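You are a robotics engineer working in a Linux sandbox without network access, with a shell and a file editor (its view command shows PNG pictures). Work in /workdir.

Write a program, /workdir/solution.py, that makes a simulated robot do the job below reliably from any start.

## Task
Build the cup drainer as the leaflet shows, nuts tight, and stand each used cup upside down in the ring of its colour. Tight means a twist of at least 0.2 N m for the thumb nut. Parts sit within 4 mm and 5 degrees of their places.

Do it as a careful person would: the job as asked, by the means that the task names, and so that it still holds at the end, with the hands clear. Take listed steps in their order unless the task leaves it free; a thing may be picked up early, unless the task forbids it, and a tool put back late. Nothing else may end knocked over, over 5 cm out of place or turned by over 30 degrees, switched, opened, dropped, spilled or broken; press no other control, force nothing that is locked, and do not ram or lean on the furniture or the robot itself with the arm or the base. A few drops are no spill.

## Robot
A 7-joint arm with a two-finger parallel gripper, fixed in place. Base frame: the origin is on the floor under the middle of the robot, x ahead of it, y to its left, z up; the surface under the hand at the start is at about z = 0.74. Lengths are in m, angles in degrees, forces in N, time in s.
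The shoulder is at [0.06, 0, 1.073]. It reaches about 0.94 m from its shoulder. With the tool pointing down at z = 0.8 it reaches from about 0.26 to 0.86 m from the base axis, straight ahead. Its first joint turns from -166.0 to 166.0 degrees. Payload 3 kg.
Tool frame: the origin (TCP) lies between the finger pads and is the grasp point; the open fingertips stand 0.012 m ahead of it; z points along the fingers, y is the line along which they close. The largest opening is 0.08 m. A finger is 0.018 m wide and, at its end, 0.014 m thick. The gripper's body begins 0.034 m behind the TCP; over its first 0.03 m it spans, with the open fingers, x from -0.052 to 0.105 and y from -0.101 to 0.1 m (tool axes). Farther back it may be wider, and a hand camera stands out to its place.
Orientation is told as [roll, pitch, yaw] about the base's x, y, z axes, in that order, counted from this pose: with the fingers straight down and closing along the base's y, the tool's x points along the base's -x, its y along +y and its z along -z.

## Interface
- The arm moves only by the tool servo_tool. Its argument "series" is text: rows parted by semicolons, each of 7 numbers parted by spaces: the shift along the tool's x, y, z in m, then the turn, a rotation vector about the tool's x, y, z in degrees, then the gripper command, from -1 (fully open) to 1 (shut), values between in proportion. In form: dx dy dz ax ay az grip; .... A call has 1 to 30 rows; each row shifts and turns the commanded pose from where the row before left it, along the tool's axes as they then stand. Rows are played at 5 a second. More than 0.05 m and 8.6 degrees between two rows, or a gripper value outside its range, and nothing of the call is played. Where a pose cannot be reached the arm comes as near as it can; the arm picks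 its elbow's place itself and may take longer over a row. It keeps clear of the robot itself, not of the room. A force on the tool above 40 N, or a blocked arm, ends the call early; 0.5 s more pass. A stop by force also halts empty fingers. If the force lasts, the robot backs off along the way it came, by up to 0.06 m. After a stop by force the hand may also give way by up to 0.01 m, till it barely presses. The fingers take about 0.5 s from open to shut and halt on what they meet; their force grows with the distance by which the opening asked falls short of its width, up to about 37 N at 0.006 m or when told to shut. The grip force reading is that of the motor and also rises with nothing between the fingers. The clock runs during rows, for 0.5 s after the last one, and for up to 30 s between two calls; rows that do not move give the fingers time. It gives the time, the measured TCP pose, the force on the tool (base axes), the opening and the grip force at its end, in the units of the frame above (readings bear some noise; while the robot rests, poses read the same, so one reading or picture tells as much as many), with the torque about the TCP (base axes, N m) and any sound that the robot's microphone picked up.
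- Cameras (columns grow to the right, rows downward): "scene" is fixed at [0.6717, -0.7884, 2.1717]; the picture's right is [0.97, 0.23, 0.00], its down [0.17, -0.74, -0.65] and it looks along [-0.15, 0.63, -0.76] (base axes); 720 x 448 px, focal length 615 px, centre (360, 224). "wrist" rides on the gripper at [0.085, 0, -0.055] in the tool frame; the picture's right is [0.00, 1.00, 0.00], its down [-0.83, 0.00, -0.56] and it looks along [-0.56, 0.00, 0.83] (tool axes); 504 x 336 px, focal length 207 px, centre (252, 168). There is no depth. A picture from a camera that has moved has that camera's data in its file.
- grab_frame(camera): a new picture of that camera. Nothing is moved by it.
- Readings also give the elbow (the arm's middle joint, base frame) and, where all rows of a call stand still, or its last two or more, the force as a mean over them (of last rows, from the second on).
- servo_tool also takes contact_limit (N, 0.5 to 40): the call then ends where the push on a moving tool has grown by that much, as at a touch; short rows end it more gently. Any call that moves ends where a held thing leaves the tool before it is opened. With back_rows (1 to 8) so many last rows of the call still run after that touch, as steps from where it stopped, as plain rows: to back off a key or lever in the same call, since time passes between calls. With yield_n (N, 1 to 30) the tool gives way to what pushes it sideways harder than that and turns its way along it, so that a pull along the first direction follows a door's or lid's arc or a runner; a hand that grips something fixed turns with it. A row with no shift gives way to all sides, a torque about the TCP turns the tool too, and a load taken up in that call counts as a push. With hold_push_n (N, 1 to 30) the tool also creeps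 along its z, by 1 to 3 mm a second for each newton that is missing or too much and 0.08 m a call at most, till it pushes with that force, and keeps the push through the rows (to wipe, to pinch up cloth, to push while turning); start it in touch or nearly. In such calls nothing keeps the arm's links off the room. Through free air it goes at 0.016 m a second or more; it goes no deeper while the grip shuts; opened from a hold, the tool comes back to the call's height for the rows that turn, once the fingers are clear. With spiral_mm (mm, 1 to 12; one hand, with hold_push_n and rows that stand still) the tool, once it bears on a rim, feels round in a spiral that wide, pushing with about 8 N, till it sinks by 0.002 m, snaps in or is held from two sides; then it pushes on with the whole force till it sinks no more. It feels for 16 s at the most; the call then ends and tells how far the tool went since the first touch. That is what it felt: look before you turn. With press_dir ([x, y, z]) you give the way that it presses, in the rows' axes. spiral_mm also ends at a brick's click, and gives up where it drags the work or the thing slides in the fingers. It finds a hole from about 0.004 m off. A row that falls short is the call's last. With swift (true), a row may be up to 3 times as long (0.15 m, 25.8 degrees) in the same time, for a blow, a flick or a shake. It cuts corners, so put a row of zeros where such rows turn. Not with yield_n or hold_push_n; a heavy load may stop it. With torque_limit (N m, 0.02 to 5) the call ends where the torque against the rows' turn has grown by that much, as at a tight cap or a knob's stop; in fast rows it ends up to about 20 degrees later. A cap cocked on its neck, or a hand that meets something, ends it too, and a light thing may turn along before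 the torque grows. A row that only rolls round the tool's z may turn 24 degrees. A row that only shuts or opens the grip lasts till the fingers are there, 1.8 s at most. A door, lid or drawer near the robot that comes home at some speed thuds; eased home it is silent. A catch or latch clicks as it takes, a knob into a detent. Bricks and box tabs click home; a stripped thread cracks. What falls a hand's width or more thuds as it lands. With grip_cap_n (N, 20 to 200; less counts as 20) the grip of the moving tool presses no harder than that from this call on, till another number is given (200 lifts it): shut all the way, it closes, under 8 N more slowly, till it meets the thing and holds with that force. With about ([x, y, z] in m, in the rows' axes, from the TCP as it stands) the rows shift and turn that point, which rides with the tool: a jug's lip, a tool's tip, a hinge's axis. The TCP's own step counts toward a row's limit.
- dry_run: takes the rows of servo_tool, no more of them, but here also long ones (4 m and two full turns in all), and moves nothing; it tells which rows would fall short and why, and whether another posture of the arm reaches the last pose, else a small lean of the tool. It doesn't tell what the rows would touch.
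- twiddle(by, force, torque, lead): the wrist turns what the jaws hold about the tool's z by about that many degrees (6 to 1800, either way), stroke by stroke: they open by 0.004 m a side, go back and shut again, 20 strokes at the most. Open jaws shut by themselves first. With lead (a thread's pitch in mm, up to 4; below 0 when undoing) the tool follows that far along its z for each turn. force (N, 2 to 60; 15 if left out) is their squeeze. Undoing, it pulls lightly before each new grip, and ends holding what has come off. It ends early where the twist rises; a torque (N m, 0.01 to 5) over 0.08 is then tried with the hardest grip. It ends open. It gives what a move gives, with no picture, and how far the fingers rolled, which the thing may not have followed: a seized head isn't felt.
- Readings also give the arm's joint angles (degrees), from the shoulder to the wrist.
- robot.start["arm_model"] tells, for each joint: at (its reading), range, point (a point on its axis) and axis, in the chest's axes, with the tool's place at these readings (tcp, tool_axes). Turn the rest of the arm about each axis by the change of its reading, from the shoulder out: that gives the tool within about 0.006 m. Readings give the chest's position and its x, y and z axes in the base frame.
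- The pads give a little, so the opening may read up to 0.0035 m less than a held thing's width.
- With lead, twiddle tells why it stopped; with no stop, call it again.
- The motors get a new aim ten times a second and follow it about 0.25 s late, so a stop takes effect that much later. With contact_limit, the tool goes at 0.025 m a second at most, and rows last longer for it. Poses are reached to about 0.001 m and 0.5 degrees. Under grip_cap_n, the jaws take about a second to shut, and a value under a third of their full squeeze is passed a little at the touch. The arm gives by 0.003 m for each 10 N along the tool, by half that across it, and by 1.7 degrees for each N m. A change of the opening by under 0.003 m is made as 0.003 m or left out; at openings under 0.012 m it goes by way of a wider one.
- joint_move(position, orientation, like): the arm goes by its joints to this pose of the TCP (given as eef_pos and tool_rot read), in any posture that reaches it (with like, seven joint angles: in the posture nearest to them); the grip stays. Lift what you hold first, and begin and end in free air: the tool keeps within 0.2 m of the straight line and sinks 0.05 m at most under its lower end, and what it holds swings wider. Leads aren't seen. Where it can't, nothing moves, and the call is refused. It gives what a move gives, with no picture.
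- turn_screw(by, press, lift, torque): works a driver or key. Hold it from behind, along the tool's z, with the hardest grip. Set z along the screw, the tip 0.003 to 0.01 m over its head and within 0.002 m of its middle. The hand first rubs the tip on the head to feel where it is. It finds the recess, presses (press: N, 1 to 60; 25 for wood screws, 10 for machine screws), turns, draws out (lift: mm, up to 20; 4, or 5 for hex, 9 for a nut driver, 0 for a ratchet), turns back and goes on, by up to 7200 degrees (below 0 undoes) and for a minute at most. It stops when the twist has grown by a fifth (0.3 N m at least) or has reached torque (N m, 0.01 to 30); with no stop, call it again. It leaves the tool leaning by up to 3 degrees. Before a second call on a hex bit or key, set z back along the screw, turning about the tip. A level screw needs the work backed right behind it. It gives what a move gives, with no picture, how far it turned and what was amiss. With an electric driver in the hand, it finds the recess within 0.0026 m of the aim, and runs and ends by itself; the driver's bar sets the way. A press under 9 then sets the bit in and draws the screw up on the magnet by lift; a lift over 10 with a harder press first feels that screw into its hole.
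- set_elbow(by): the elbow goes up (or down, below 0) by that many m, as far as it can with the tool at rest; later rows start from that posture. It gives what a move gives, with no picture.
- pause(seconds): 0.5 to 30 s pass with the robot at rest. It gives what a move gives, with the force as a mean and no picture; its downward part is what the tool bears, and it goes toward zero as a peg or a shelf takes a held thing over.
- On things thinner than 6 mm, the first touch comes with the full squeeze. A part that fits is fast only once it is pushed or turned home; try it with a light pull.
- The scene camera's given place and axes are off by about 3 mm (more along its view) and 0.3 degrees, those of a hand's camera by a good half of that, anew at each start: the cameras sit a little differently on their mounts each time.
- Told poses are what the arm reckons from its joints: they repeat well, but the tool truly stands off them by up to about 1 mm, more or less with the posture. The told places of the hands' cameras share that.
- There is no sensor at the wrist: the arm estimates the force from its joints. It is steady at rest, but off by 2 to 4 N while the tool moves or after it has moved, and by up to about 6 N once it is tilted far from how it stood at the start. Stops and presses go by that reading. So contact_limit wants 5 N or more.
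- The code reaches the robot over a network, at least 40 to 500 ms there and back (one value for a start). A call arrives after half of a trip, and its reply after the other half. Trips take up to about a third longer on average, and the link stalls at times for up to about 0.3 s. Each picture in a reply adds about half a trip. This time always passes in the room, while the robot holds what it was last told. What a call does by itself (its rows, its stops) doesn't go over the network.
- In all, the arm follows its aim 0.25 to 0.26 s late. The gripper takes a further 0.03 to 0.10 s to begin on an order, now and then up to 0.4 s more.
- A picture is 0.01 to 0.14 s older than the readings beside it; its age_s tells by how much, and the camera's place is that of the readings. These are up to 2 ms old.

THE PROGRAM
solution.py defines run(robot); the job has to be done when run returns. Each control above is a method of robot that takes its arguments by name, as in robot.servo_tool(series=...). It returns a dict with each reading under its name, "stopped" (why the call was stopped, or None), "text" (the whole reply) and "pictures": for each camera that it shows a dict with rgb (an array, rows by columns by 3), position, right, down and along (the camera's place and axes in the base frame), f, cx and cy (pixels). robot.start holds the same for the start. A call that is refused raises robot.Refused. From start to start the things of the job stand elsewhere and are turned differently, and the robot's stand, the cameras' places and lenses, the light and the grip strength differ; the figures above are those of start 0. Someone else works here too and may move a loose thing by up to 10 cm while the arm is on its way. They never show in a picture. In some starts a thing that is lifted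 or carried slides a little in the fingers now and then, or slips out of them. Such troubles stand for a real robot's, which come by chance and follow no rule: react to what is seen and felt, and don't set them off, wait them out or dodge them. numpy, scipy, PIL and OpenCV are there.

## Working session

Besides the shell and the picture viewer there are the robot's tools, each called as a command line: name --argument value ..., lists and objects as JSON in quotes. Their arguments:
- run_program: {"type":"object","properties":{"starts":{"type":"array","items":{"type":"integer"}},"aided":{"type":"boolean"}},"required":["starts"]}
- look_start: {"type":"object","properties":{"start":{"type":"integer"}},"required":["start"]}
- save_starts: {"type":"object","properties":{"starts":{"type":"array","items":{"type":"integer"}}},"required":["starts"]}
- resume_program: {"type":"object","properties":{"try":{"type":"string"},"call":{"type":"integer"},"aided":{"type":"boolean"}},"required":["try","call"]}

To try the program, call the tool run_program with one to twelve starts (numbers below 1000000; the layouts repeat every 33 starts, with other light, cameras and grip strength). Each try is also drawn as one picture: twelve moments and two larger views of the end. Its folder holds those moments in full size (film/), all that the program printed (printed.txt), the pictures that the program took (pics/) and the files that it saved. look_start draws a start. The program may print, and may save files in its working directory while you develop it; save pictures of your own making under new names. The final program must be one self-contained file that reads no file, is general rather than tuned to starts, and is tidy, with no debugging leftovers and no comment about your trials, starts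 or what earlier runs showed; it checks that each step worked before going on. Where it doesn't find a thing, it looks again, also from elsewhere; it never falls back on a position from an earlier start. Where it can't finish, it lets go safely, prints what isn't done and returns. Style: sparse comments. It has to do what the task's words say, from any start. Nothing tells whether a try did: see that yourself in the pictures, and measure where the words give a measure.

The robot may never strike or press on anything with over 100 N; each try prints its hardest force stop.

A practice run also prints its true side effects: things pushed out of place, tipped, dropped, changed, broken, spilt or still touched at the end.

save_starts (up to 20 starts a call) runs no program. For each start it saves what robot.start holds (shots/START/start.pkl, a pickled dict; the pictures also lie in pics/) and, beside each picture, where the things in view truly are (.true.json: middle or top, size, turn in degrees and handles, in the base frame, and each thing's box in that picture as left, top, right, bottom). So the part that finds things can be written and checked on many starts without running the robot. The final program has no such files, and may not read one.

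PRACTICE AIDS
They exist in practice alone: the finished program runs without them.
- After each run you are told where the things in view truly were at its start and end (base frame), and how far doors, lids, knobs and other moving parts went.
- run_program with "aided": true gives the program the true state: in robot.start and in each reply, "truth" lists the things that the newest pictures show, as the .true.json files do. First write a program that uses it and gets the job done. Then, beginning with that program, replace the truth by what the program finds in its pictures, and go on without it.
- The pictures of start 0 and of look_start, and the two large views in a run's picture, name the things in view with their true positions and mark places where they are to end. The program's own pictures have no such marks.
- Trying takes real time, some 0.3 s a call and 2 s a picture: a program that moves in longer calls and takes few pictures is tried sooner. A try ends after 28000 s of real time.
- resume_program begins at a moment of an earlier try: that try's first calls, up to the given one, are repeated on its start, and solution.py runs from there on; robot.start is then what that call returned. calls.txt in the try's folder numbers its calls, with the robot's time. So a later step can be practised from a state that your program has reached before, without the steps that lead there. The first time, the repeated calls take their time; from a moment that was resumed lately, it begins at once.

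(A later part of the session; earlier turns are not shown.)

```bash
cd /workdir; cat src/e_world.py src/f_plan.py
```

```text
# ---------------------------------------------------------------- what is known of the table

PARTS = {"hopper": HOPPER, **{kind.name: kind for kind in CUPS}, "beaker": BEAKER,
         "first spacer": SPACER, "second spacer": SPACER, "first nut": NUT, "second nut": NUT}
SEEN, GLIMPSED, FOUND = 0.4, 0.48, 0.58


def upright_if_nearly(thing):
    """A small fitted tilt is taken for noise."""
    pole = UP * np.sign(thing.axis[2])
    if angle(thing.axis, pole) > {NUT: 7, HOPPER: 1.5}.get(thing.kind, 4):
        return thing
    return replace(thing, axes=alignment(thing.axis, pole) @ thing.axes)


def alignment(a, b):
    return turn(np.cross(a, b), angle(a, b))


class World:
    """The poses of the things, by name, and the table's extent in the axes of the drainer's base."""

    def __init__(self):
        self.things = {}
        self.table = None
        self.mailer = np.zeros((0, 3))

    @property
    def base(self):
        return self.things["base"]

    def solids(self, *without):
        solids = [solid for name, thing in self.things.items() if name not in without for solid in thing.solids()]
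        if self.table is not None:
            solids.append(Solid(self.base.point([0, self.table[1, 1] + 0.5, 0]), self.base.axes, np.array([2, 0.5, 2])))
        return solids

    def inside(self, points):
        """How far within the table's edges the points lie."""
        local = self.base.local(points)[..., :2]
        return np.minimum(local - self.table[0], self.table[1] - local).min(-1)

    def evidence(self, name, views, thing=None, slack=0.0):
        return evidence(thing or self.things[name], views, self.solids(name), slack)

    def find_base(self, views, mounts=()):
        base = best_flat(BASE, views, showing("wood", views, BASE_TOP, 0.2), np.arange(0, 180, 6.0))
        if base is None or evidence(base, views, [])[0] < SEEN:
            return False
        if dot(base.axes[:, 1], base.centre) < 0:
            base.axes = base.axes * [-1, -1, 1]
        self.things["base"] = refine(base, views, [], [0.005, 0.005, 0.0003], [0.05, 0.05, 2], mounts=mounts)
        return True

    def find_surroundings(self, views):
        base, xs, ys = self.base, np.arange(-1.0, 1.0, 0.01), np.arange(-0.5, 0.8, 0.01)
        cells = patch(xs, ys, TABLE - BASE_TOP)

        def area(colour):
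            seen = np.max([view.colour(colour, base.point(cells)) for view in views if isinstance(view, HandView)], 0) > 0.6
            return cells[cv2.morphologyEx(seen.reshape(len(xs), -1).astype(np.uint8), cv2.MORPH_OPEN, np.ones((4, 4))).ravel() > 0]

        self.table = np.percentile(area("table")[:, :2], [0.3, 99.7], 0)
        self.mailer = base.point(area("red"))
        points = showing("wood", views, TABLE + 0.01, 0.4)
        points = points[(gaps(balls_at(points, 0.01), base.solids()) > 0) & (self.inside(points) > 0)]
        board = best_flat(PEG_BOARD, views, points - 0.01 * UP, np.arange(0, 180, 8.0))
        if board and evidence(board, views, [])[0] > 0.3:
            board.axes = board.axes * ([1, 1, 1] if dot(board.axes[:, 0], board.centre) > 0 else [-1, -1, 1])
            self.things["peg board"] = board
        points = base.point(patch(np.arange(-0.9, 0.9, 0.02), np.arange(0.08, 0.4, 0.012), TABLE - BASE_TOP))
        for name in ("first leaflet", "second leaflet"):
            self.things[name] = best_flat(LEAFLET, views, points, bearing(base.axes[:, 0]) + np.arange(-24, 25, 4.0))
            points = points[norm(points - self.things[name].centre) > 0.38]

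    def fit(self, name, views, thing=None):
        """The pose close to the given or known one that fits the views best."""
        thing, solids = thing or self.things[name], self.solids(name)
        twist = 2 if thing.kind is HOPPER else 6
        return upright_if_nearly(refine(thing, views, solids, [0.005, 0.005, 0.002], [twist, twist, 8]))

    def merit(self, name, views, thing):
        return (self.evidence(name, views, thing)[0] + 2 * agreement(thing, views, self.solids(name))) / 3

    def refit(self, name, views, thing=None):
        """Like fit, for a pose that may be a finger's width off."""
        thing = thing or self.things[name]
        twist = [2, 2, 4] if thing.kind is HOPPER else [8, 8, 12]
        near, far = (self.fit(name, views, start) for start in (thing, align(thing, views, [0.009, 0.009, 0.002], twist)))
        return far if self.merit(name, views, far) > self.merit(name, views, near) + 0.1 else near

    def confirm(self, name, views, expected):
        """Notes the expected pose, slightly corrected, and tells whether the views bear it out."""
        kept = refine(expected, views, self.solids(name), [0.0007, 0.0007, 0.0003], [0.2, 0.2, 2], reaches=(2.5, 1.5))
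        self.things[name] = kept
        return self.merit(name, views, kept) > max(SEEN, self.merit(name, views, self.refit(name, views, expected)) - 0.15)

    def floor(self, name, point):
        """The height of the surface under a point."""
        heights = np.arange(point[2], TABLE, -0.0005)
        under = gaps(balls_at(point * [1, 1, 0] + heights[:, None] * UP, 0), self.solids(name)) < 0
        return heights[under][0] if under.any() else TABLE

    def with_collar(self, name, views):
        """The nut with its collar on the right side: told by its height if it lies flat, else by its outline."""
        nut = self.things[name]
        if abs(nut.axis[2]) > 0.9:
            height = nut.centre[2] - self.floor(name, nut.centre)
            collar_up = abs(nut.axis[2]) > 0.999 and height < (NUT.height + NUT.collar) / 2
            return nut.flipped() if collar_up == (nut.axis[2] > 0) else nut
        votes = []
        for way in (nut, nut.flipped()):
            points = way.point(circle(-(NUT.height + NUT.collar) / 2 * UP, 0.007, 12))
            votes.append(sum(dot(view.colour("black", points) - 0.5, ~hidden(points + 0.04 * unit(points - view.at), view.at, nut.solids()))
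                             for view in views))
        return nut.flipped() if votes[1] > votes[0] else nut

    def sighted(self, name, view):
        """Where base or hopper seem to be in this one view, which shares the arm's error at this posture."""
        return refine(self.things[name], [view], self.solids(name), [0.001, 0.001, 0.0004], [0.01, 0.01, 0.15], reaches=(3, 2, 1.5))

    def fit_in_hand(self, name, view, R):
        """The held thing's pose; that it has slid or pivoted between the pads needs good evidence."""
        thing = self.things[name]
        starts = [thing] + [align(thing, [view], [0.004, 0.0003, 0.004], [1, pivot, 1], R) for pivot in (1, 12)]

        def worth(pose):
            merit = self.merit(name, [view], pose)
            change = 0.1 + 10 * norm(pose.centre - thing.centre) + 0.012 * angle(pose.axis, thing.axis)
            return merit if pose is thing else (merit - change) * (merit > GLIMPSED)

        return max([thing] + [refine(start, [view], [], [0.002, 0.001, 0.002], [1.5, 3, 1.5], R) for start in starts], key=worth)

    def find(self, name, views, near=None, least=FOUND):
        """Searches the table, or the surroundings of a point; the pose is noted if the thing is found."""
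        kind, solids = PARTS[name], self.solids(name)
        bulky = [solid for solid in solids if solid.half[0] > 0.005]
        if kind is HOPPER:
            guesses = [best_flat(HOPPER, views, showing("teal", views, z + 0.007, 0.05) - 0.007 * UP, np.arange(0, 360, 8.0))
                       for z in (PLATE_ON_TABLE, PLATE_ON_TABLE + 0.02, PLATE_ON_SPACERS, PLATE_ON_SPACERS + 0.05)]
        else:
            alike = [thing for other, thing in self.things.items() if other != name and thing.kind.colour == kind.colour]
            rest = [view.without(kind.colour, alike) for view in views]
            guesses = round_candidates(kind, rest, self.possible_centres(kind, rest, solids, bulky, near))
        best = 0.0
        for guess in filter(None, guesses + [self.things.get(name)]):
            thing = self.refit(name, views, guess)
            fit, shown = self.merit(name, views, thing), evidence(thing, views, solids)[1]
            score = (fit - 0.3) * shown * (1.1 if thing.tilt < 1 else 1.0)
            if fit > least and shown > 0.9 and score > best and gaps(balls_at(thing.centre, 0), bulky) > 0:
                best, self.things[name] = score, thing
        return best > 0

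    def possible_centres(self, kind, views, solids, bulky, near):
        """Points of the kind's colour that lie a little above the table or a solid."""
        step, least = min(0.01, 0.55 * kind.foot), min(kind.foot, kind.height / 2)
        low, high = self.table if near is None else self.base.local(near)[:2] + [[-0.14], [0.14]]
        level = self.base.point(patch(np.arange(low[0], high[0], step), np.arange(low[1], high[1], step), 0))
        level = level[(norm(level[:, :2]) < 1.1) & (self.inside(level) > -0.01)]
        points = np.vstack([level + (z - BASE_TOP) * UP for z in np.arange(TABLE + least, 0.93, step)])
        points = points[sum(view.colour(kind.colour, points) for view in views) > 0.7]
        beneath = balls_at(points - kind.height / 2 * UP, 0)
        borne = np.minimum(gaps(beneath, solids), beneath[:, 2] - TABLE) < 0.012
        return points[borne & (gaps(balls_at(points, 0.6 * least), bulky) > 0)]


# ---------------------------------------------------------------- planning

BACK_OFF, HOVER = 0.055, 0.04
RESTAGING = 4.0
COLUMN = Solid(np.array([0.06, 0, 0.7]), np.eye(3), np.array([0.13, 0.13, 0.5]), 0.0)
MAST = Solid(np.array([-0.17, 0.17, 1.2]), np.eye(3), np.array([0.03, 0.03, 0.5]), 0.0)
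FINGER = np.array([*((x, y, 0.009, 0.003) for x in (-0.006, 0.006) for y in (0.003, 0.011)),
                   (-0.003, 0.007, 0.001, 0.007), (0.003, 0.007, 0.001, 0.007),
                   (0, 0.01, -0.01, 0.01), (0, 0.012, -0.022, 0.0115), (0, 0.014, -0.032, 0.012)])
PALM = np.vstack([balls_at(patch([-0.011, 0, 0.011], np.linspace(-0.091, 0.091, 11), -0.044), 0.013),
                  balls_at(patch([0], np.linspace(-0.077, 0.077, 7), -0.066), 0.03),
                  balls_at(patch([0], np.linspace(-0.07, 0.07, 5), -0.092), 0.038),
                  [(-0.041, 0, z, 0.019) for z in (-0.056, -0.08)],
                  [(0.092, 0, -0.066, 0.027), (0.07, 0, -0.085, 0.02), (0.045, 0, -0.1, 0.02)],
                  [(0, 0, z, 0.056) for z in (-0.13, -0.17, -0.21, -0.25)]])

# Rows of the offset along the wrist's axis, the share of the way to the elbow, and the radius.
FOREARM = np.array([(0, 0, 0.056), (0.045, 0, 0.052), (0.08, 0, 0.05), (0.08, 0.2, 0.048), (0.05, 0.4, 0.06),
                    (0, 0.45, 0.06), (0, 0.7, 0.075), (0, 1, 0.085)])


def hand_balls(width):
    finger = FINGER + [0, width / 2, 0, 0]
    return np.vstack([finger, finger * [1, -1, 1, 1], PALM])


def posed(balls, p, R):
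    points = p[..., None, :] + balls[..., :3] @ np.swapaxes(R, -1, -2)
    return np.concatenate([points, np.broadcast_to(balls[..., 3:], (*points.shape[:-1], 1))], -1)


def headroom(balls):
    return (balls[..., 2] - balls[..., 3]).min(-1) - TABLE


def tool_pose(thing, hold, near):
    """The tool pose, nearest to the given axes, at which the held thing has this pose."""
    R = thing.axes @ hold.axes.T if thing.kind is HOPPER else alignment(near @ hold.axis, thing.axis) @ near
    return thing.centre - R @ hold.centre, R


@dataclass
class Holds:
    """Poses of a thing in the tool's axes, with the opening that lets it go and a cost for each."""
    poses: Thing
    openings: np.ndarray
    costs: np.ndarray


def width_of(hold):
    """A round thing's diameter between the pads."""
    return 2 * hold.kind.radius(-dot(hold.centre, hold.axis))


def opening_for(hold):
    kind = hold.kind
    if kind is HOPPER:
        return 0.034 + 0 * hold.centre[..., 0]
    return np.minimum(0.08, 2 * kind.radius(0.012 - dot(hold.centre, hold.axis)) + 0.016)


@cache
def holds_of(kind):
    """The jaws close on the web between two of the hopper's rings, or across a round thing's axis."""
    if kind is HOPPER:
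        side, yaw, lean = grid([-0.041, 0.041], [-90, 90], np.arange(-24, 25, 8))
        axes = tool(0, lean).transpose(0, 2, 1) @ turn(UP, yaw)
        poses = Thing(kind, -side[:, None] * axes[..., 0] - 0.001 * axes[..., 2], axes)
        return Holds(poses, opening_for(poses), np.abs(lean) / 12)
    rows = []
    for lean in range(-180, 180, 10):
        axes, upright = tool(0, lean).T, np.cos(np.radians(lean))
        ends = [np.sign(upright)] if abs(upright) > 0.3 else [0]
        for end in [-1, 0, 1] if kind is SPACER and abs(upright) < 0.55 else ends:
            along = end * max(0, kind.height / 2 - 0.015) * axes[:, 2]
            clear = [short for short in (0, 0.005, 0.009) if gaps(PALM, Thing(kind, short * UP - along, axes).solids()).min() > 0]
            rows += [(short * UP - along, axes, (short / 0.007) ** 2) for short in clear[:3 if kind.foot < 0.02 else 1]]
    centres, axes, costs = map(np.array, zip(*rows))
    poses = Thing(kind, centres, axes)
    return Holds(poses, opening_for(poses), costs)


@dataclass
class Goal:
    """Where a thing is let go, in the axes of another; rise is the height at which it clears rod or ring."""
    pose: Thing
    on: str = "base"
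    rise: float = 0.0
    drop: float = 0.0

    def over(self, bearer):
        return self.pose.carried_by(bearer.centre, bearer.axes)


def standing(kind, x, z, axis=UP):
    return Thing(kind, np.array([x, 0, z]), axes_about(axis))


RODS = (-ROD_X, ROD_X)
STEPS = [
    {"beaker": Goal(standing(BEAKER, 0, BEAKER.height / 2), rise=0.006)},
    {name: Goal(standing(SPACER, x, 0.085), rise=0.0855, drop=0.0475) for name, x in zip(("first spacer", "second spacer"), RODS)},
    {"hopper": Goal(standing(HOPPER, 0, PLATE_ON_SPACERS - BASE_TOP), rise=0.058)},
    {name: Goal(standing(NUT, x, 0.0165), "hopper", rise=0.009) for name, x in zip(("first nut", "second nut"), RODS)},
    {kind.name: Goal(standing(kind, RING_X[kind.colour], kind.height / 2, -UP), "hopper", rise=0.008) for kind in CUPS},
]


def finished(base):
    """The poses of the parts in the finished drainer."""
    things = {"base": base}
    for step in STEPS:
        things.update({name: goal.over(things[goal.on]).shifted(-goal.drop * UP) for name, goal in step.items()})
    return {name: things[name] for name in PARTS}


@dataclass
class Access:
    """For each place and each hold, the best tool pose and posture, and their cost."""
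    cost: np.ndarray
    p: np.ndarray
    R: np.ndarray
    q: np.ndarray

    def __getitem__(self, index):
        return Access(self.cost[index], self.p[index], self.R[index], self.q[index])


class Planner:
    """Chooses holds, resting places and paths that keep hand and arm clear of everything."""

    def __init__(self, chain, world):
        self.chain, self.world = chain, world
        self.variety = 0.0
        self.random = np.random.default_rng(0)

    def arm_balls(self, q):
        _, _, points, axes = self.chain.forward(q)
        elbow, wrist, (aside, share, radius) = points[:, 3:4], points[:, 4:5], FOREARM.T[..., None]
        return balls_at(wrist + aside * axes[:, 5:6] + share * (elbow - wrist), radius)

    def room(self, q, balls, solids):
        """The least distance of the arm, and of the balls that ride on the tool, from anything."""
        riding = posed(balls, *self.chain.forward(q)[:2])
        everything = np.concatenate([riding, self.arm_balls(q)], 1)
        return np.min([gaps(everything, solids + [MAST]).min(1), headroom(everything), gaps(riding, [COLUMN]).min(1)], 0)

    def access(self, places, holds, solids, rise=0.0):
        """The empty hand comes and goes along its fingers; the laden one goes straight up and down."""
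        shape = len(places.centre), len(holds.costs)
        spins = [0] if places.kind is HOPPER else np.arange(0, 360, 10 if shape[0] == 1 else 20)
        place, hold, spin = grid(range(shape[0]), range(shape[1]), spins)
        R = places.axes[place] @ turn(UP, spin) @ holds.poses.axes[hold].transpose(0, 2, 1)
        p = places.centre[place] - np.einsum("nij,nj->ni", R, holds.poses.centre[hold])
        tilt, roll = angle(R[..., 2], -UP), np.abs(angle(R[..., 1], UP) - 90)
        keep = np.flatnonzero((tilt < 70) & (roll < (32 if shape[0] == 1 else 5)))
        hands, gap = np.array([hand_balls(width) for width in holds.openings]), np.ones(len(p))
        stations = [(back, 0) for back in np.linspace(0, BACK_OFF, 4)] + [(BACK_OFF, HOVER)]
        for back, up in stations + [(0, up) for up in np.arange(0.025, rise + 0.04, 0.025)]:
            balls = posed(hands[hold[keep]], p[keep] - back * R[keep, :, 2] + up * UP, R[keep])
            gap[keep] = np.minimum(gap[keep], gaps(balls, solids + [COLUMN], 0.025).min(1))
            keep = keep[(gap[keep] > 0.001) & (headroom(balls) > 0.0019)]
        cost = np.full(len(p), np.inf)
        q = np.zeros((len(p), 7))
        if len(keep):
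            q[keep], reached = self.chain.solve(p[keep], R[keep])
            strain = self.chain.strain(q[keep])
            for offset in (HOVER * UP - BACK_OFF * R[keep, :, 2], (rise + 0.04) * UP):
                raised, also = self.chain.solve(p[keep] + offset, R[keep], q[keep])
                reached, strain = reached & also, np.maximum(strain, self.chain.strain(raised))
            arm = self.arm_balls(q[keep])
            arm_gap = np.minimum(gaps(arm, solids).min(1), headroom(arm))
            total = strain + (tilt[keep] / (12 if rise else 40)) ** 2 + (tilt[keep] / 55) ** 8 + (roll[keep] / 15) ** 2
            total += 5 * np.exp(-gap[keep] / 0.005) + 5 * np.exp(-np.maximum(arm_gap, 0) / 0.01)
            total += self.variety * self.random.random(len(keep)) ** 0.3
            cost[keep] = np.where(reached & (arm_gap > 0.002), total, np.inf)
        best = cost.reshape(*shape, -1).argmin(2) + len(spins) * np.arange(shape[0] * shape[1]).reshape(shape)
        return Access(cost, p, R, q)[best]

    def effort(self, thing, solids, rise=0.0):
        """The cost of the best hold on a thing in this pose."""
        holds = holds_of(thing.kind)
        return min(99, (self.access(thing[None], holds, solids, rise).cost + holds.costs).min())

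    def resting_places(self, kind, solids):
        """Stable poses in the roomiest spots of the table, and a cost for each."""
        world = self.world
        spots = world.base.point(patch(np.arange(-0.3, 0.63, 0.02), np.arange(-0.2, 0.3, 0.02), TABLE - BASE_TOP))
        room = np.minimum(gaps(balls_at(spots + 0.02 * UP, 0), solids, 0.13), world.inside(spots) + 0.01)
        on_mailer = (norm(spots[:, None] - world.mailer) < 0.03).any(1)
        costs = 20 * (0.13 - room) + 1.2 * on_mailer + (np.abs(norm(spots[:, :2]) - 0.6) / 0.2) ** 4
        if kind is HOPPER:
            axes = turn(UP, np.arange(0, 360, 15.0))
        else:
            lying = np.sqrt(1 - kind.lying_rise ** 2) * heading(np.arange(0, 360, 20.0)) + kind.lying_rise * UP
            axes = axes_about(np.vstack([UP, -UP] + ([] if kind is SPACER else [lying])))
        heights = PLATE_ON_TABLE - TABLE + 0 * axes[:, 2, 2] if kind is HOPPER else kind.depth(axes[:, 2, 2])
        rows = []
        for _ in range(9):
            spot = np.argmin(costs)
            for turned, height in zip(axes, heights):
                balls = Thing(kind, spots[spot] + height * UP, turned).balls()
                edge_margin = 0.035 if abs(turned[2, 2]) > 0.9 else 0.06
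                if gaps(balls, solids).min() > 0.015 and world.inside(balls[:, :3]).min() > edge_margin:
                    rows.append((spots[spot] + height * UP, turned, costs[spot]))
            costs[norm(spots - spots[spot]) < 0.07] = 1e3
        if not rows:
            raise Trouble("there is no room on the table")
        centres, axes, costs = map(np.array, zip(*rows))
        return Thing(kind, centres, axes), costs

    def destination(self, name, goal, holds, before, regrip=False):
        """The best of the holds, given their costs so far, and where to go with it: to the goal,
        or to a resting place from which another hold leads on. With no goal, any resting place does."""
        solids, usual = self.world.solids(name), holds_of(PARTS[name])

        def cost_at_goal(some):
            return self.access(goal.over(self.world.things[goal.on])[None], some, solids, goal.rise).cost[0]

        direct = before + (cost_at_goal(holds) if goal and not regrip else np.inf)
        if direct.min() < before.min() + RESTAGING + 1:
            return np.argmin(direct), goal
        later = solids + [solid for other, thing in finished(self.world.base).items() if other != name for solid in thing.solids()]
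        places, place_costs = self.resting_places(PARTS[name], later)
        there = self.access(places, usual, later).cost
        onward = place_costs + RESTAGING + (there + usual.costs).min(1)
        if goal:
            final, onward = cost_at_goal(usual), np.full(len(place_costs), np.inf)
            for _ in range(3):
                by_hold = np.minimum(final, (there + onward[:, None]).min(0))
                onward = place_costs + RESTAGING + (there + usual.costs + by_hold).min(1)
        staged = before + (there if holds is usual else self.access(places, holds, solids).cost) + onward[:, None]
        if min(direct.min(), staged.min()) == np.inf:
            raise Trouble(f"there is no way to put the {name} down")
        if direct.min() <= staged.min():
            return np.argmin(direct), goal
        place, hold = np.unravel_index(np.argmin(staged), staged.shape)
        return hold, Goal(places[place].seen_from(self.world.base.centre, self.world.base.axes))

    def ways_out(self, p, R, q, balls, solids, must=False):
        """Straight lines from a pose into free air, the roomiest at least if one must: their costs, ends and postures."""
        up, out = grid([0.03, 0.06, 0.1, 0.15, 0.21, 0.28], [0, -0.6, 0.6])
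        ends = p + np.vstack([0 * UP, up[:, None] * (UP + out[:, None] * unit(p * [1, 1, 0]))])
        postures, reached = self.chain.solve(ends, np.tile(R, (len(ends), 1, 1)), np.tile(q, (len(ends), 1)))
        room = np.array([self.room(np.linspace(q, end, 16), balls, solids) for end in postures])
        good = reached & (room[:, -1] > 0.02)
        good &= room.min(1) > min(room[0, 0], 0.008, room[good].min(1).max(initial=-1) if must else 1) - 0.002
        return [(1.5 * norm(end - p) - 0.5 * (end - p)[2], end, posture) for end, posture in zip(ends[good], postures[good])]

    def path(self, start, end, balls, solids, laden):
        """The end of a line out from the start, the postures to swing through, and the start of a line in."""
        outs, ins = self.ways_out(*start, balls, solids, must=True), self.ways_out(*end, balls, solids)
        options = [(a[0] + b[0] + bend / 60, a, b, bend) for a in outs for b in ins for bend in (0, 8, 16, 28)]
        best = np.inf, None
        for cost, (_, out, first), (_, into, last), bend in sorted(options, key=lambda option: option[0]):
            if cost > best[0]:
                break
            n = int(np.radians(np.abs(last - first)) @ [0.7, 0.7, 0.4, 0.5, 0.25, 0.25, 0.15] / 0.025) + 6
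            share = np.linspace(0, 1, n)[:, None]
            postures = first + share * (last - first) - bend * (1 - np.abs(2 * share - 1)) * np.eye(7)[1]
            if self.room(postures, balls, solids).min() > 0.018:
                if laden:
                    cost += 3 * max(0, 0.03 - self.world.inside(self.chain.forward(postures)[0]).min())
                best = min(best, (cost, (out, postures, into, bend)), key=lambda option: option[0])
        if best[1] is None:
            raise Trouble("there is no free path")
        return best[1]

    def viewpoint(self, point, yaw, distance, balls, solids):
        """A tool pose and posture from which the hand camera sees the point, if possible looking along the yaw."""
        turned, tilt, farther = grid([0, -15, 15, -30, 30, -60, 60, -90, 90, 135, -135, 180], [-20, -5, 10, 25], [0, 0.05, 0.1])
        R = tool(yaw + turned, tilt)
        eyes = point - (distance + farther)[:, None] * (R @ CAMERA_LOOK)
        p = eyes - R @ CAMERA_AT
        q, reached = self.chain.solve(p, R)
        cost = self.chain.strain(q) + np.abs(turned) / 30 + (tilt + 20) / 20 + 20 * farther
        cost += self.variety * self.random.random(len(cost))
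        cost += [4 * hidden(point, eye, solids) for eye in eyes]
        cost[~reached | (self.room(q, balls, solids) < 0.025)] = np.inf
        best = np.argmin(cost)
        if cost[best] == np.inf:
            raise Trouble("there is no place to look from")
        return p[best], R[best], q[best]
```

```bash
cd /workdir; cat src/c_view.py src/d_find.py
```

```text
# ---------------------------------------------------------------- pictures

def ramp(x, zero, one):
    return np.clip((x - zero) / (one - zero), 0, 1)


def colour_maps(rgb):
    """How well each pixel fits each material, with the table's green as the reference."""
    light = np.log(cv2.GaussianBlur(rgb, (0, 0), 0.6) + 4)
    chroma = light[..., [0, 2]] - light[..., [1]]
    green, level = np.array([-0.19, -0.2]), np.log(140)
    for reach in (0.16, 0.12, 0.08):
        near = norm(chroma[::3, ::3] - green) < reach
        if near.mean() > 0.02:
            green, level = np.median(chroma[::3, ::3][near], 0), np.median(light[::3, ::3, 1][near])
    red, blue = np.moveaxis(chroma - green - [0.17, 0.16], -1, 0)
    bright, tint = light.max(2) - level, np.hypot(red, blue)
    maps = {
        "table": ramp(np.hypot(red + 0.17, blue + 0.16), 0.13, 0.07) * ramp(bright, -1.0, -0.7),
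        "black": ramp(bright, -0.35, -0.65) * ramp(tint, 0.36, 0.2)
        * np.maximum(ramp(red + blue, -0.3, -0.16), ramp(bright, -0.8, -1.1)),
        "grey": ramp(tint, 0.15, 0.07) * ramp(bright, -0.85, -0.55),
        "white": ramp(tint, 0.2, 0.1) * ramp(bright, -0.25, 0.1),
        "wood": ramp(red, 0.04, 0.12) * ramp(red, 0.62, 0.45) * ramp(blue, -0.1, -0.2) * ramp(bright, -0.8, -0.5),
        "red": ramp(red, 0.4, 0.6) * ramp(blue + 0.2 * red, -0.05, 0.05),
        "orange": ramp(red, 0.3, 0.55) * ramp(blue + 0.2 * red, 0, -0.12),
        "teal": ramp(red - blue, -0.12, -0.35) * ramp(red, -0.15, -0.3),
        "green": ramp(blue - red, -0.08, -0.22) * ramp(blue, -0.22, -0.36) * ramp(red, 0.05, -0.08),
    }
    return {name: m.astype(np.float32) for name, m in maps.items()}


class View:
    """A picture with its camera; mount is the correction of the camera's told pose."""

    def __init__(self, picture, mount):
        rgb = np.asarray(picture["rgb"], np.float32)
        self.rgb = cv2.GaussianBlur(rgb, (0, 0), 0.7)
        self.f, self.middle = picture["f"], np.array([picture["cx"], picture["cy"]]) - 0.5
        self.told_at = np.array(picture["position"])
        left, _, right = np.linalg.svd(np.array([picture[k] for k in ("right", "down", "along")]).T)
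        self.told_axes = left @ right
        self.mount = mount
        self.scale = np.ones(2)
        self.open = np.zeros(self.rgb.shape[:2], np.float32)
        self.open[2:-2, 2:-2] = 1
        self.maps = colour_maps(rgb)

    @property
    def at(self):
        return self.told_at + self.told_axes @ self.mount[:3]

    @property
    def axes(self):
        return self.told_axes @ Rotation.from_rotvec(self.mount[3:]).as_matrix()

    def pixels(self, points):
        local = (points - self.at) @ self.axes
        depth = local[..., 2:]
        return np.where(depth > 0.01, self.middle + self.f * self.scale * local[..., :2] / np.maximum(depth, 0.01), -1e4)

    @staticmethod
    def sample(image, pixels):
        return map_coordinates(image, [pixels[..., 1], pixels[..., 0]], order=1)

    def colour(self, name, points):
        return self.sample(self.maps[name], self.pixels(points))

    def without(self, colour, things):
        """The view with the colour blotted out where these round things account for it."""
        view = copy(self)
        view.maps = {**self.maps, colour: self.maps[colour].copy()}
        for thing in things:
            pixels = self.pixels(outline(thing, self.at, 8)[0])
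            if np.abs(pixels).max() < 2000:
                cv2.fillConvexPoly(view.maps[colour], cv2.convexHull(np.rint(pixels).astype(np.int32)), 0)
        return view


class HandView(View):
    """The hand camera's picture, placed by the tool's pose and with the fingers left out."""

    def __init__(self, picture, mount, p, R, width):
        super().__init__(picture, mount)
        self.told_at = p + R @ CAMERA_AT
        for side in (-1, 1):
            for spans in (([-0.011, 0.011], [-0.001, 0.016], [0.012, -0.008]), ([-0.013, 0.013], [0.004, 0.03], [-0.006, -0.05])):
                x, y, z = grid(*spans)
                corners = self.pixels(p + np.stack([x, side * (y + width / 2), z], 1) @ R.T)
                cv2.fillConvexPoly(self.open, cv2.convexHull(np.rint(corners).astype(np.int32)), 0)
        self.maps = {name: m * self.open for name, m in self.maps.items()}

    def narrowed(self, share):
        """The view as it applies to a thing that the fingers squeeze to this share of its width."""
        view = copy(self)
        view.scale = np.array([share, 1])
        return view


# ---------------------------------------------------------------- finding flat things by their colour patterns

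def border(half_x, half_y, z):
    return np.vstack([patch(np.linspace(-half_x, half_x, 11), [-half_y, half_y], z),
                      patch([-half_x, half_x], np.linspace(-half_y, half_y, 7)[1:-1], z)])


def on_leaflet(xs, heights):
    x, s = grid(xs, heights)
    return x[:, None] * X + s[:, None] * LEAFLET_SLOPE


# Rows of colour, weight and the local points at which the colour is looked for.
PATTERNS = {
    BASE: [("wood", 0.5, border(0.158, 0.043, 0)), ("wood", -0.7, border(0.175, 0.06, -0.01)),
           ("wood", 0.5, patch([-0.12, -0.08, -0.045, 0.045, 0.08, 0.12], [-0.012, 0.012], 0)),
           ("white", 0.5, circle(0.006 * UP, 0.028, 12)), ("wood", -0.3, circle(0.006 * UP, 0.028, 12))],
    HOPPER: [*((colour, 0.4, circle([x, 0, 0.007], 0.039, 16)) for colour, x in RING_X.items()),
             ("grey", 0.3, patch([-0.154, -0.13, 0.13, 0.154], [-0.018, 0.018], 0)),
             ("grey", 0.3, np.vstack([circle([x, 0, 0], 0.024, 6) for x in RING_X.values()]))],
    PEG_BOARD: [("wood", 1.0, border(0.09, 0.02, 0.01)), ("wood", -1.0, border(0.102, 0.032, 0.005))],
    LEAFLET: [("white", 0.5, on_leaflet(np.linspace(-0.2, 0.2, 15), [0.007])),
              ("white", -0.5, patch(np.linspace(-0.2, 0.2, 15), [-0.007], 0)),
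              ("white", 0.5, on_leaflet([-0.204, 0.204], np.linspace(0.01, 0.1, 4))),
              ("white", -0.5, on_leaflet([-0.218, 0.218], np.linspace(0.01, 0.1, 4))),
              ("table", -1.0, on_leaflet(np.linspace(-0.2, 0.2, 5), [0.03, 0.1, 0.2]))],
}


def flat(kind, poses):
    """Level things from rows of x, y, z and yaw."""
    return Thing(kind, poses[..., :3], turn(UP, poses[..., 3]))


def pattern_match(things, view):
    """The pattern's points, each one's share, and what each adds to the fit."""
    rows = PATTERNS[things.kind]
    total = sum(max(weight, 0) for _, weight, _ in rows)
    points = [local @ np.swapaxes(things.axes, -1, -2) + things.centre[..., None, :] for _, _, local in rows]
    weights = np.concatenate([np.full(len(local), weight / len(local) / total) for _, weight, local in rows])
    colours = np.concatenate([view.colour(row[0], at) for row, at in zip(rows, points)], -1)
    return np.concatenate(points, -2), np.maximum(weights, 0), weights * colours


def best_flat(kind, views, points, yaws):
    """The pose about the given points that fits the kind's pattern best."""
    if not len(points):
        return None
    index, yaw = grid(np.arange(len(points)), yaws)
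    poses = np.column_stack([points[index], yaw])
    offsets = [0, -1, 1, -2, 2]
    steps = np.stack(grid(offsets, offsets, [0], offsets), 1) * [0.006, 0.006, 0, 2.5]
    for scale in (1, 0.6, 0.35, 0.2, 0):
        scores = sum(pattern_match(flat(kind, poses), view)[2].sum(-1) for view in views)
        best = poses[np.argmax(scores)]
        poses = best + scale * steps
    return flat(kind, best)


def showing(colour, views, z, share):
    """Points at a height, within the arm's range, whose surroundings show the colour."""
    cells = np.arange(-1.15, 1.15, 0.012)
    points = patch(cells, cells, z)
    seen = [cv2.blur(view.colour(colour, points).reshape(len(cells), -1), (5, 5)).ravel() for view in views]
    return points[(np.sort(seen, 0)[-2:].mean(0) > share) & (np.abs(norm(points[:, :2]) - 0.66) < 0.48)]


# ---------------------------------------------------------------- finding round things by their outlines

def outline(things, eye, n):
    """Points and tangents on the foot's arc, the top's arc and the two sides, and each point's share."""
    kind, axis, centre = things.kind, things.axis[..., None, :], things.centre[..., None, :]
    along = dot(eye - centre, axis)
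    aside = eye - centre - along[..., None] * axis
    front = unit(aside)
    across = np.cross(axis, front)
    taper = (kind.top - kind.foot) / kind.height
    graze = np.arccos(np.clip((kind.radius(0) + taper * along) / (norm(aside) + 1e-9), -1, 1))
    t = (np.arange(n) + 0.5) / n * 2 - 1
    points, tangents, shares = [], [], []
    for end, radius in ((-1, kind.foot), (1, kind.top + kind.lip)):
        facing = end * along > kind.height / 2
        span = np.where(facing, np.pi - graze, graze)
        a = (np.pi * facing + span * t)[..., None]
        radial = np.cos(a) * front + np.sin(a) * across
        points.append(centre + end * (kind.height / 2 - kind.bevel) * axis + (radius - kind.bevel) * radial)
        tangents.append(np.cos(a) * across - np.sin(a) * front)
        shares.append(2 * span * radius + 0 * t)
    for side in (-1, 1):
        radial = np.cos(graze)[..., None] * front + side * np.sin(graze)[..., None] * across
        z = 0.45 * kind.height * t[:, None]
        points.append(centre + z * axis + (kind.radius(z) - kind.bevel) * radial)
        tangents.append(unit(axis + taper * radial) + 0 * z)
        shares.append(kind.height * np.sin(graze) * norm(aside) / norm(eye - centre) + 0 * t)
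    points, tangents, shares = np.concatenate(points, -2), np.concatenate(tangents, -2), np.concatenate(shares, -1)
    normals = unit(np.cross(tangents, points - eye))
    outward = np.sign(dot(normals, points - centre))[..., None]
    return points + kind.bevel * outward * normals, outward * tangents, shares / shares.sum(-1, keepdims=True)


def outline_match(things, view, slack=0.0):
    """The outline's points, each one's share, and what each adds by the colour just inside and not outside."""
    kind = things.kind
    points, tangents, shares = outline(things, view.at, 6)
    rays = points - view.at
    step = np.maximum(1.8 * norm(rays) / view.f, slack)[..., None]
    outward = unit(np.cross(tangents, rays))
    inside = view.colour(kind.colour, points - (step + 2 * kind.lip) * outward)
    if kind.lip:
        inside[..., 6:12] = np.maximum(inside[..., 6:12], 0.8 * view.colour("white", (points - step * outward)[..., 6:12, :]))
    return points, shares, shares * (inside - view.colour(kind.colour, points + step * outward))


def match(things, view, slack=0.0):
    return pattern_match(things, view) if things.kind in PATTERNS else outline_match(things, view, slack)


def evidence(thing, views, solids, slack=0.0):
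    """How well the views bear the pose out, from 0 to 1, and how many views' worth of the thing they show."""
    fit = shown = 0.0
    for view in views:
        points, shares, fits = match(thing, view, slack)
        visible = view.sample(view.open, view.pixels(points)) * ~hidden(points, view.at, solids)
        fit, shown = fit + max(0, dot(fits, visible)), shown + dot(shares, visible)
    return fit / (shown + 0.05), shown


def trial_axes(kind):
    rises = [kind.lying_rise] + ([0.7] if kind is SPACER else [])
    turns = np.arange(0, 360, 20.0)
    axes = [UP[None], -UP[None]] + [np.sqrt(1 - rise ** 2) * heading(turns) + rise * UP for rise in rises]
    axes = np.vstack(axes)
    if kind.foot == kind.top:
        axes = axes[axes @ [0.01, 0.001, 1] > 0]
    return axes_about(axes)


def blob(kind, view, points):
    """How much a patch of the kind's colour and size stands out at the points."""
    pixels, per_metre = view.pixels(points)[:, None], (view.f / norm(points - view.at))[:, None, None]
    inner, outer = (view.sample(view.maps[kind.colour], pixels + per_metre * circle(0 * UP, radius, n)[:, :2]).mean(1)
                    for radius, n in ((0.5 * min(kind.foot, kind.height), 4), (1.2 * np.hypot(kind.top, kind.height / 2), 8)))
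    return inner * (1 - 0.9 * outer)


def round_candidates(kind, views, points, count=4):
    """Well separated poses about the given centres whose outlines fit the colour best."""
    cover = sum(blob(kind, view, points) for view in views)
    order = np.argsort(-cover)[:800]
    points = points[order[cover[order] > 0.4]]
    axes = trial_axes(kind)
    which, turned = grid(np.arange(len(points)), np.arange(len(axes)))
    things = Thing(kind, points[which], axes[turned])
    things = things[things.centre[:, 2] - kind.depth(things.axis[:, 2]) > TABLE - 0.006]
    if not len(things.centre):
        return []
    scores = sum(np.maximum(0, outline_match(things, view, 0.3 * kind.foot)[2].sum(-1)) for view in views)
    scores *= np.where(things.tilt < 1, 1.2, 1.0)
    found = []
    while len(found) < count and scores.max() > 0.3:
        found.append(things[np.argmax(scores)])
        scores[(norm(things.centre - found[-1].centre) < 0.025) & (angle(things.axis, found[-1].axis) < 40)] = 0
    return found


# ---------------------------------------------------------------- fitting poses to colours and edges

SCATTER = np.vstack([np.zeros(6), np.random.default_rng(0).normal(size=(400, 6))])


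def freedom_of(shift, twist):
    return np.concatenate([np.broadcast_to(shift, 3), np.radians(np.broadcast_to(twist, 3))])


def changed(thing, change, frame):
    """The thing shifted along and turned about the frame's axes."""
    return Thing(thing.kind, thing.centre + change[..., :3] @ frame.T,
                 Rotation.from_rotvec(change[..., 3:] @ frame.T).as_matrix() @ thing.axes)


def align(thing, views, shift, twist, frame=np.eye(3)):
    """Searches about a pose for the one whose colours fit best."""
    for scale in (1, 0.7, 0.45, 0.3, 0.2):
        things = changed(thing, scale * SCATTER * freedom_of(shift, twist), frame)
        scores = np.mean([match(things, view, 0.4 * scale * np.max(shift))[2].sum(-1) for view in views], 0)
        thing = things[np.argmax(scores - 0.01 * scale * norm(SCATTER))]
    return thing


def wall_edge(x, radius, height, side, eye, n=30):
    """The outline of a ring's outer (side 1) or inner (-1) wall: its foot where it faces the eye, else its top."""
    points = circle(x * X, radius, n)
    outward = side * unit(points - x * X)
    return points + height * UP * (dot(outward, eye - points) < 0)[:, None], np.cross(outward, UP)


def straight_edge(a, b, n):
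    a, b = np.array(a), np.array(b)
    return a + np.linspace(0.06, 0.94, n)[:, None] * (b - a), np.tile(unit(b - a), (n, 1))


def edges(thing, eye):
    """Rows of the colour inside an edge (if it is known), its points and its tangents."""
    kind = thing.kind
    if kind is BASE:
        corners = patch([-0.165, 0.165], [-0.05, 0.05], 0)[[0, 1, 3, 2, 0]]
        local = [(None, *straight_edge(a, b, n)) for a, b, n in zip(corners, corners[1:], (10, 26, 10, 26))]
        local += [("white", *wall_edge(0, radius, 0.006, side, thing.local(eye))) for radius, side in ((0.0305, 1), (0.02525, -1))]
        for x in (-ROD_X, ROD_X):
            rod = Thing(Kind("rod", "", 0.05, 0.004, 0.004), np.array([x, 0, ROD_TOP - BASE_TOP - 0.026]), np.eye(3))
            local.append((None, *(a[16:] for a in outline(rod, thing.local(eye), 8)[:2])))
    elif kind is HOPPER:
        local = [(colour, *wall_edge(x, radius, 0.008, side, thing.local(eye)))
                 for colour, x in RING_X.items() for radius, side in ((0.04085, 1), (0.0373, -1))]
        for s in (-1, 1):
            local += [(None, *wall_edge(s * ROD_X, 0.00485, 0, -1, eye, 12)),
                      (None, *straight_edge([-0.124, s * 0.042, 0], [0.124, s * 0.042, 0], 16)),
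                      (None, *straight_edge([s * 0.16, -0.025, 0], [s * 0.16, 0.025, 0], 10)),
                      *((None, *straight_edge([s * 0.126, y, 0], [s * 0.16, y, 0], 6)) for y in (-0.025, 0.025))]
    else:
        points, tangents, shares = outline(thing, eye, 16)
        colours = [kind.colour, "white" if kind.lip else kind.colour, kind.colour, kind.colour]
        return [(colour, points[i:i + 16], tangents[i:i + 16])
                for colour, i in zip(colours, range(0, 64, 16)) if shares[i] > 0.004]
    return [(colour, thing.point(points), tangents @ thing.axes.T) for colour, points, tangents in local]


def trace_edge(view, colour, points, tangents, reach):
    """The pixels of the strongest edges across the expected ones, with their normals and weights."""
    pixels = view.pixels(points)
    normals = unit(view.pixels(points + 1e-4 * tangents) - pixels)[:, ::-1] * [1, -1]
    offsets = np.arange(-reach - 0.5, reach + 0.6, 0.25)
    probes = pixels[:, None] + offsets[:, None] * normals[:, None]
    profile = cv2.remap(view.rgb, probes.astype(np.float32), None, cv2.INTER_CUBIC)
    strength = norm(profile[:, 4:] - profile[:, :-4])
    probes, offsets = probes[:, 2:-2], offsets[2:-2]
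    merit = 1 - 0.3 * (offsets / reach) ** 2 + 0 * strength
    if colour:
        inner, outer = (view.sample(view.maps[colour], probes + d * normals[:, None]) for d in (-1.7, 1.7))
        merit = merit * (0.15 + np.clip(inner - outer, 0, 0.6))
    rows, best = np.arange(len(points)), np.argmax(strength * merit, 1)
    near = np.abs(np.arange(len(offsets)) - best[:, None]) <= 3
    peak = near * np.maximum(strength - 0.75 * strength[rows, best, None], 0) + 1e-9 * near
    found = pixels + (peak @ offsets / peak.sum(1))[:, None] * normals
    weights = ramp(strength[rows, best], 4, 12) * ramp(merit[rows, best], 0.1, 0.4)
    return found, normals, weights * (view.sample(view.open, found) > 0.99) * (np.abs(offsets[best]) < reach)


def trace(thing, view, solids, reach):
    """The thing's edge points, the pixels found for them with normals and weights, and which are in sight."""
    parts = [(points, *trace_edge(view, colour, points, tangents, reach)) for colour, points, tangents in edges(thing, view.at)]
    points, found, normals, weights = map(np.concatenate, zip(*parts))
    visible = (view.sample(view.open, view.pixels(points)) > 0.99) & ~hidden(points, view.at, solids)
    return points, found, normals, weights * visible, visible


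def agreement(thing, views, solids):
    """The share of the thing's visible edges that the views show where the pose has them."""
    hits = count = 0.0
    for view in views:
        points, found, normals, weights, visible = trace(thing, view, solids, 4)
        slack = 0.7 + 0.0006 * view.f / norm(points - view.at)
        hits += dot(np.sqrt(weights), np.exp(-(dot(view.pixels(points) - found, normals) / slack) ** 2 / 2))
        count += visible.sum()
    return hits / (count + 3)


def refine(thing, views, solids, shift, twist, frame=np.eye(3), reaches=(5, 2.5, 1.5, 1.5), mounts=()):
    """Fits a pose to the edges. shift and twist are its freedom along and about the frame's axes;
    the given camera mounts are corrected too, and a round thing's outline may seem swollen by blur."""
    freedom, mount_freedom = freedom_of(shift, twist), freedom_of(0.002, 0.23)
    swell = 0 if thing.kind in PATTERNS else 0.8

    def moved(x):
        for i, mount in enumerate(mounts, 1):
            mount[:] = x[6 * i:6 * i + 6] * mount_freedom
        return changed(thing, x[:6] * freedom, frame)

    def misfit(x):
        now = moved(x)
        errors = np.concatenate([weights * (dot(view.pixels(now.point(local)) - found, normals) + swell * x[-1]) / 0.5
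                                 for view, local, found, normals, weights in traces])
        return np.concatenate([0.5 * np.sign(errors) * np.sqrt(np.log1p(errors ** 2)), x])

    x = np.concatenate([np.zeros(6), *(mount / mount_freedom for mount in mounts), [0]])
    for reach in reaches:
        now, traces = moved(x), []
        for view in views:
            points, found, normals, weights, _ = trace(now, view, solids, reach)
            traces.append((view, now.local(points), found, normals, weights))
        x = least_squares(misfit, x, max_nfev=12, xtol=1e-3, ftol=1e-3).x
    return moved(x)
```

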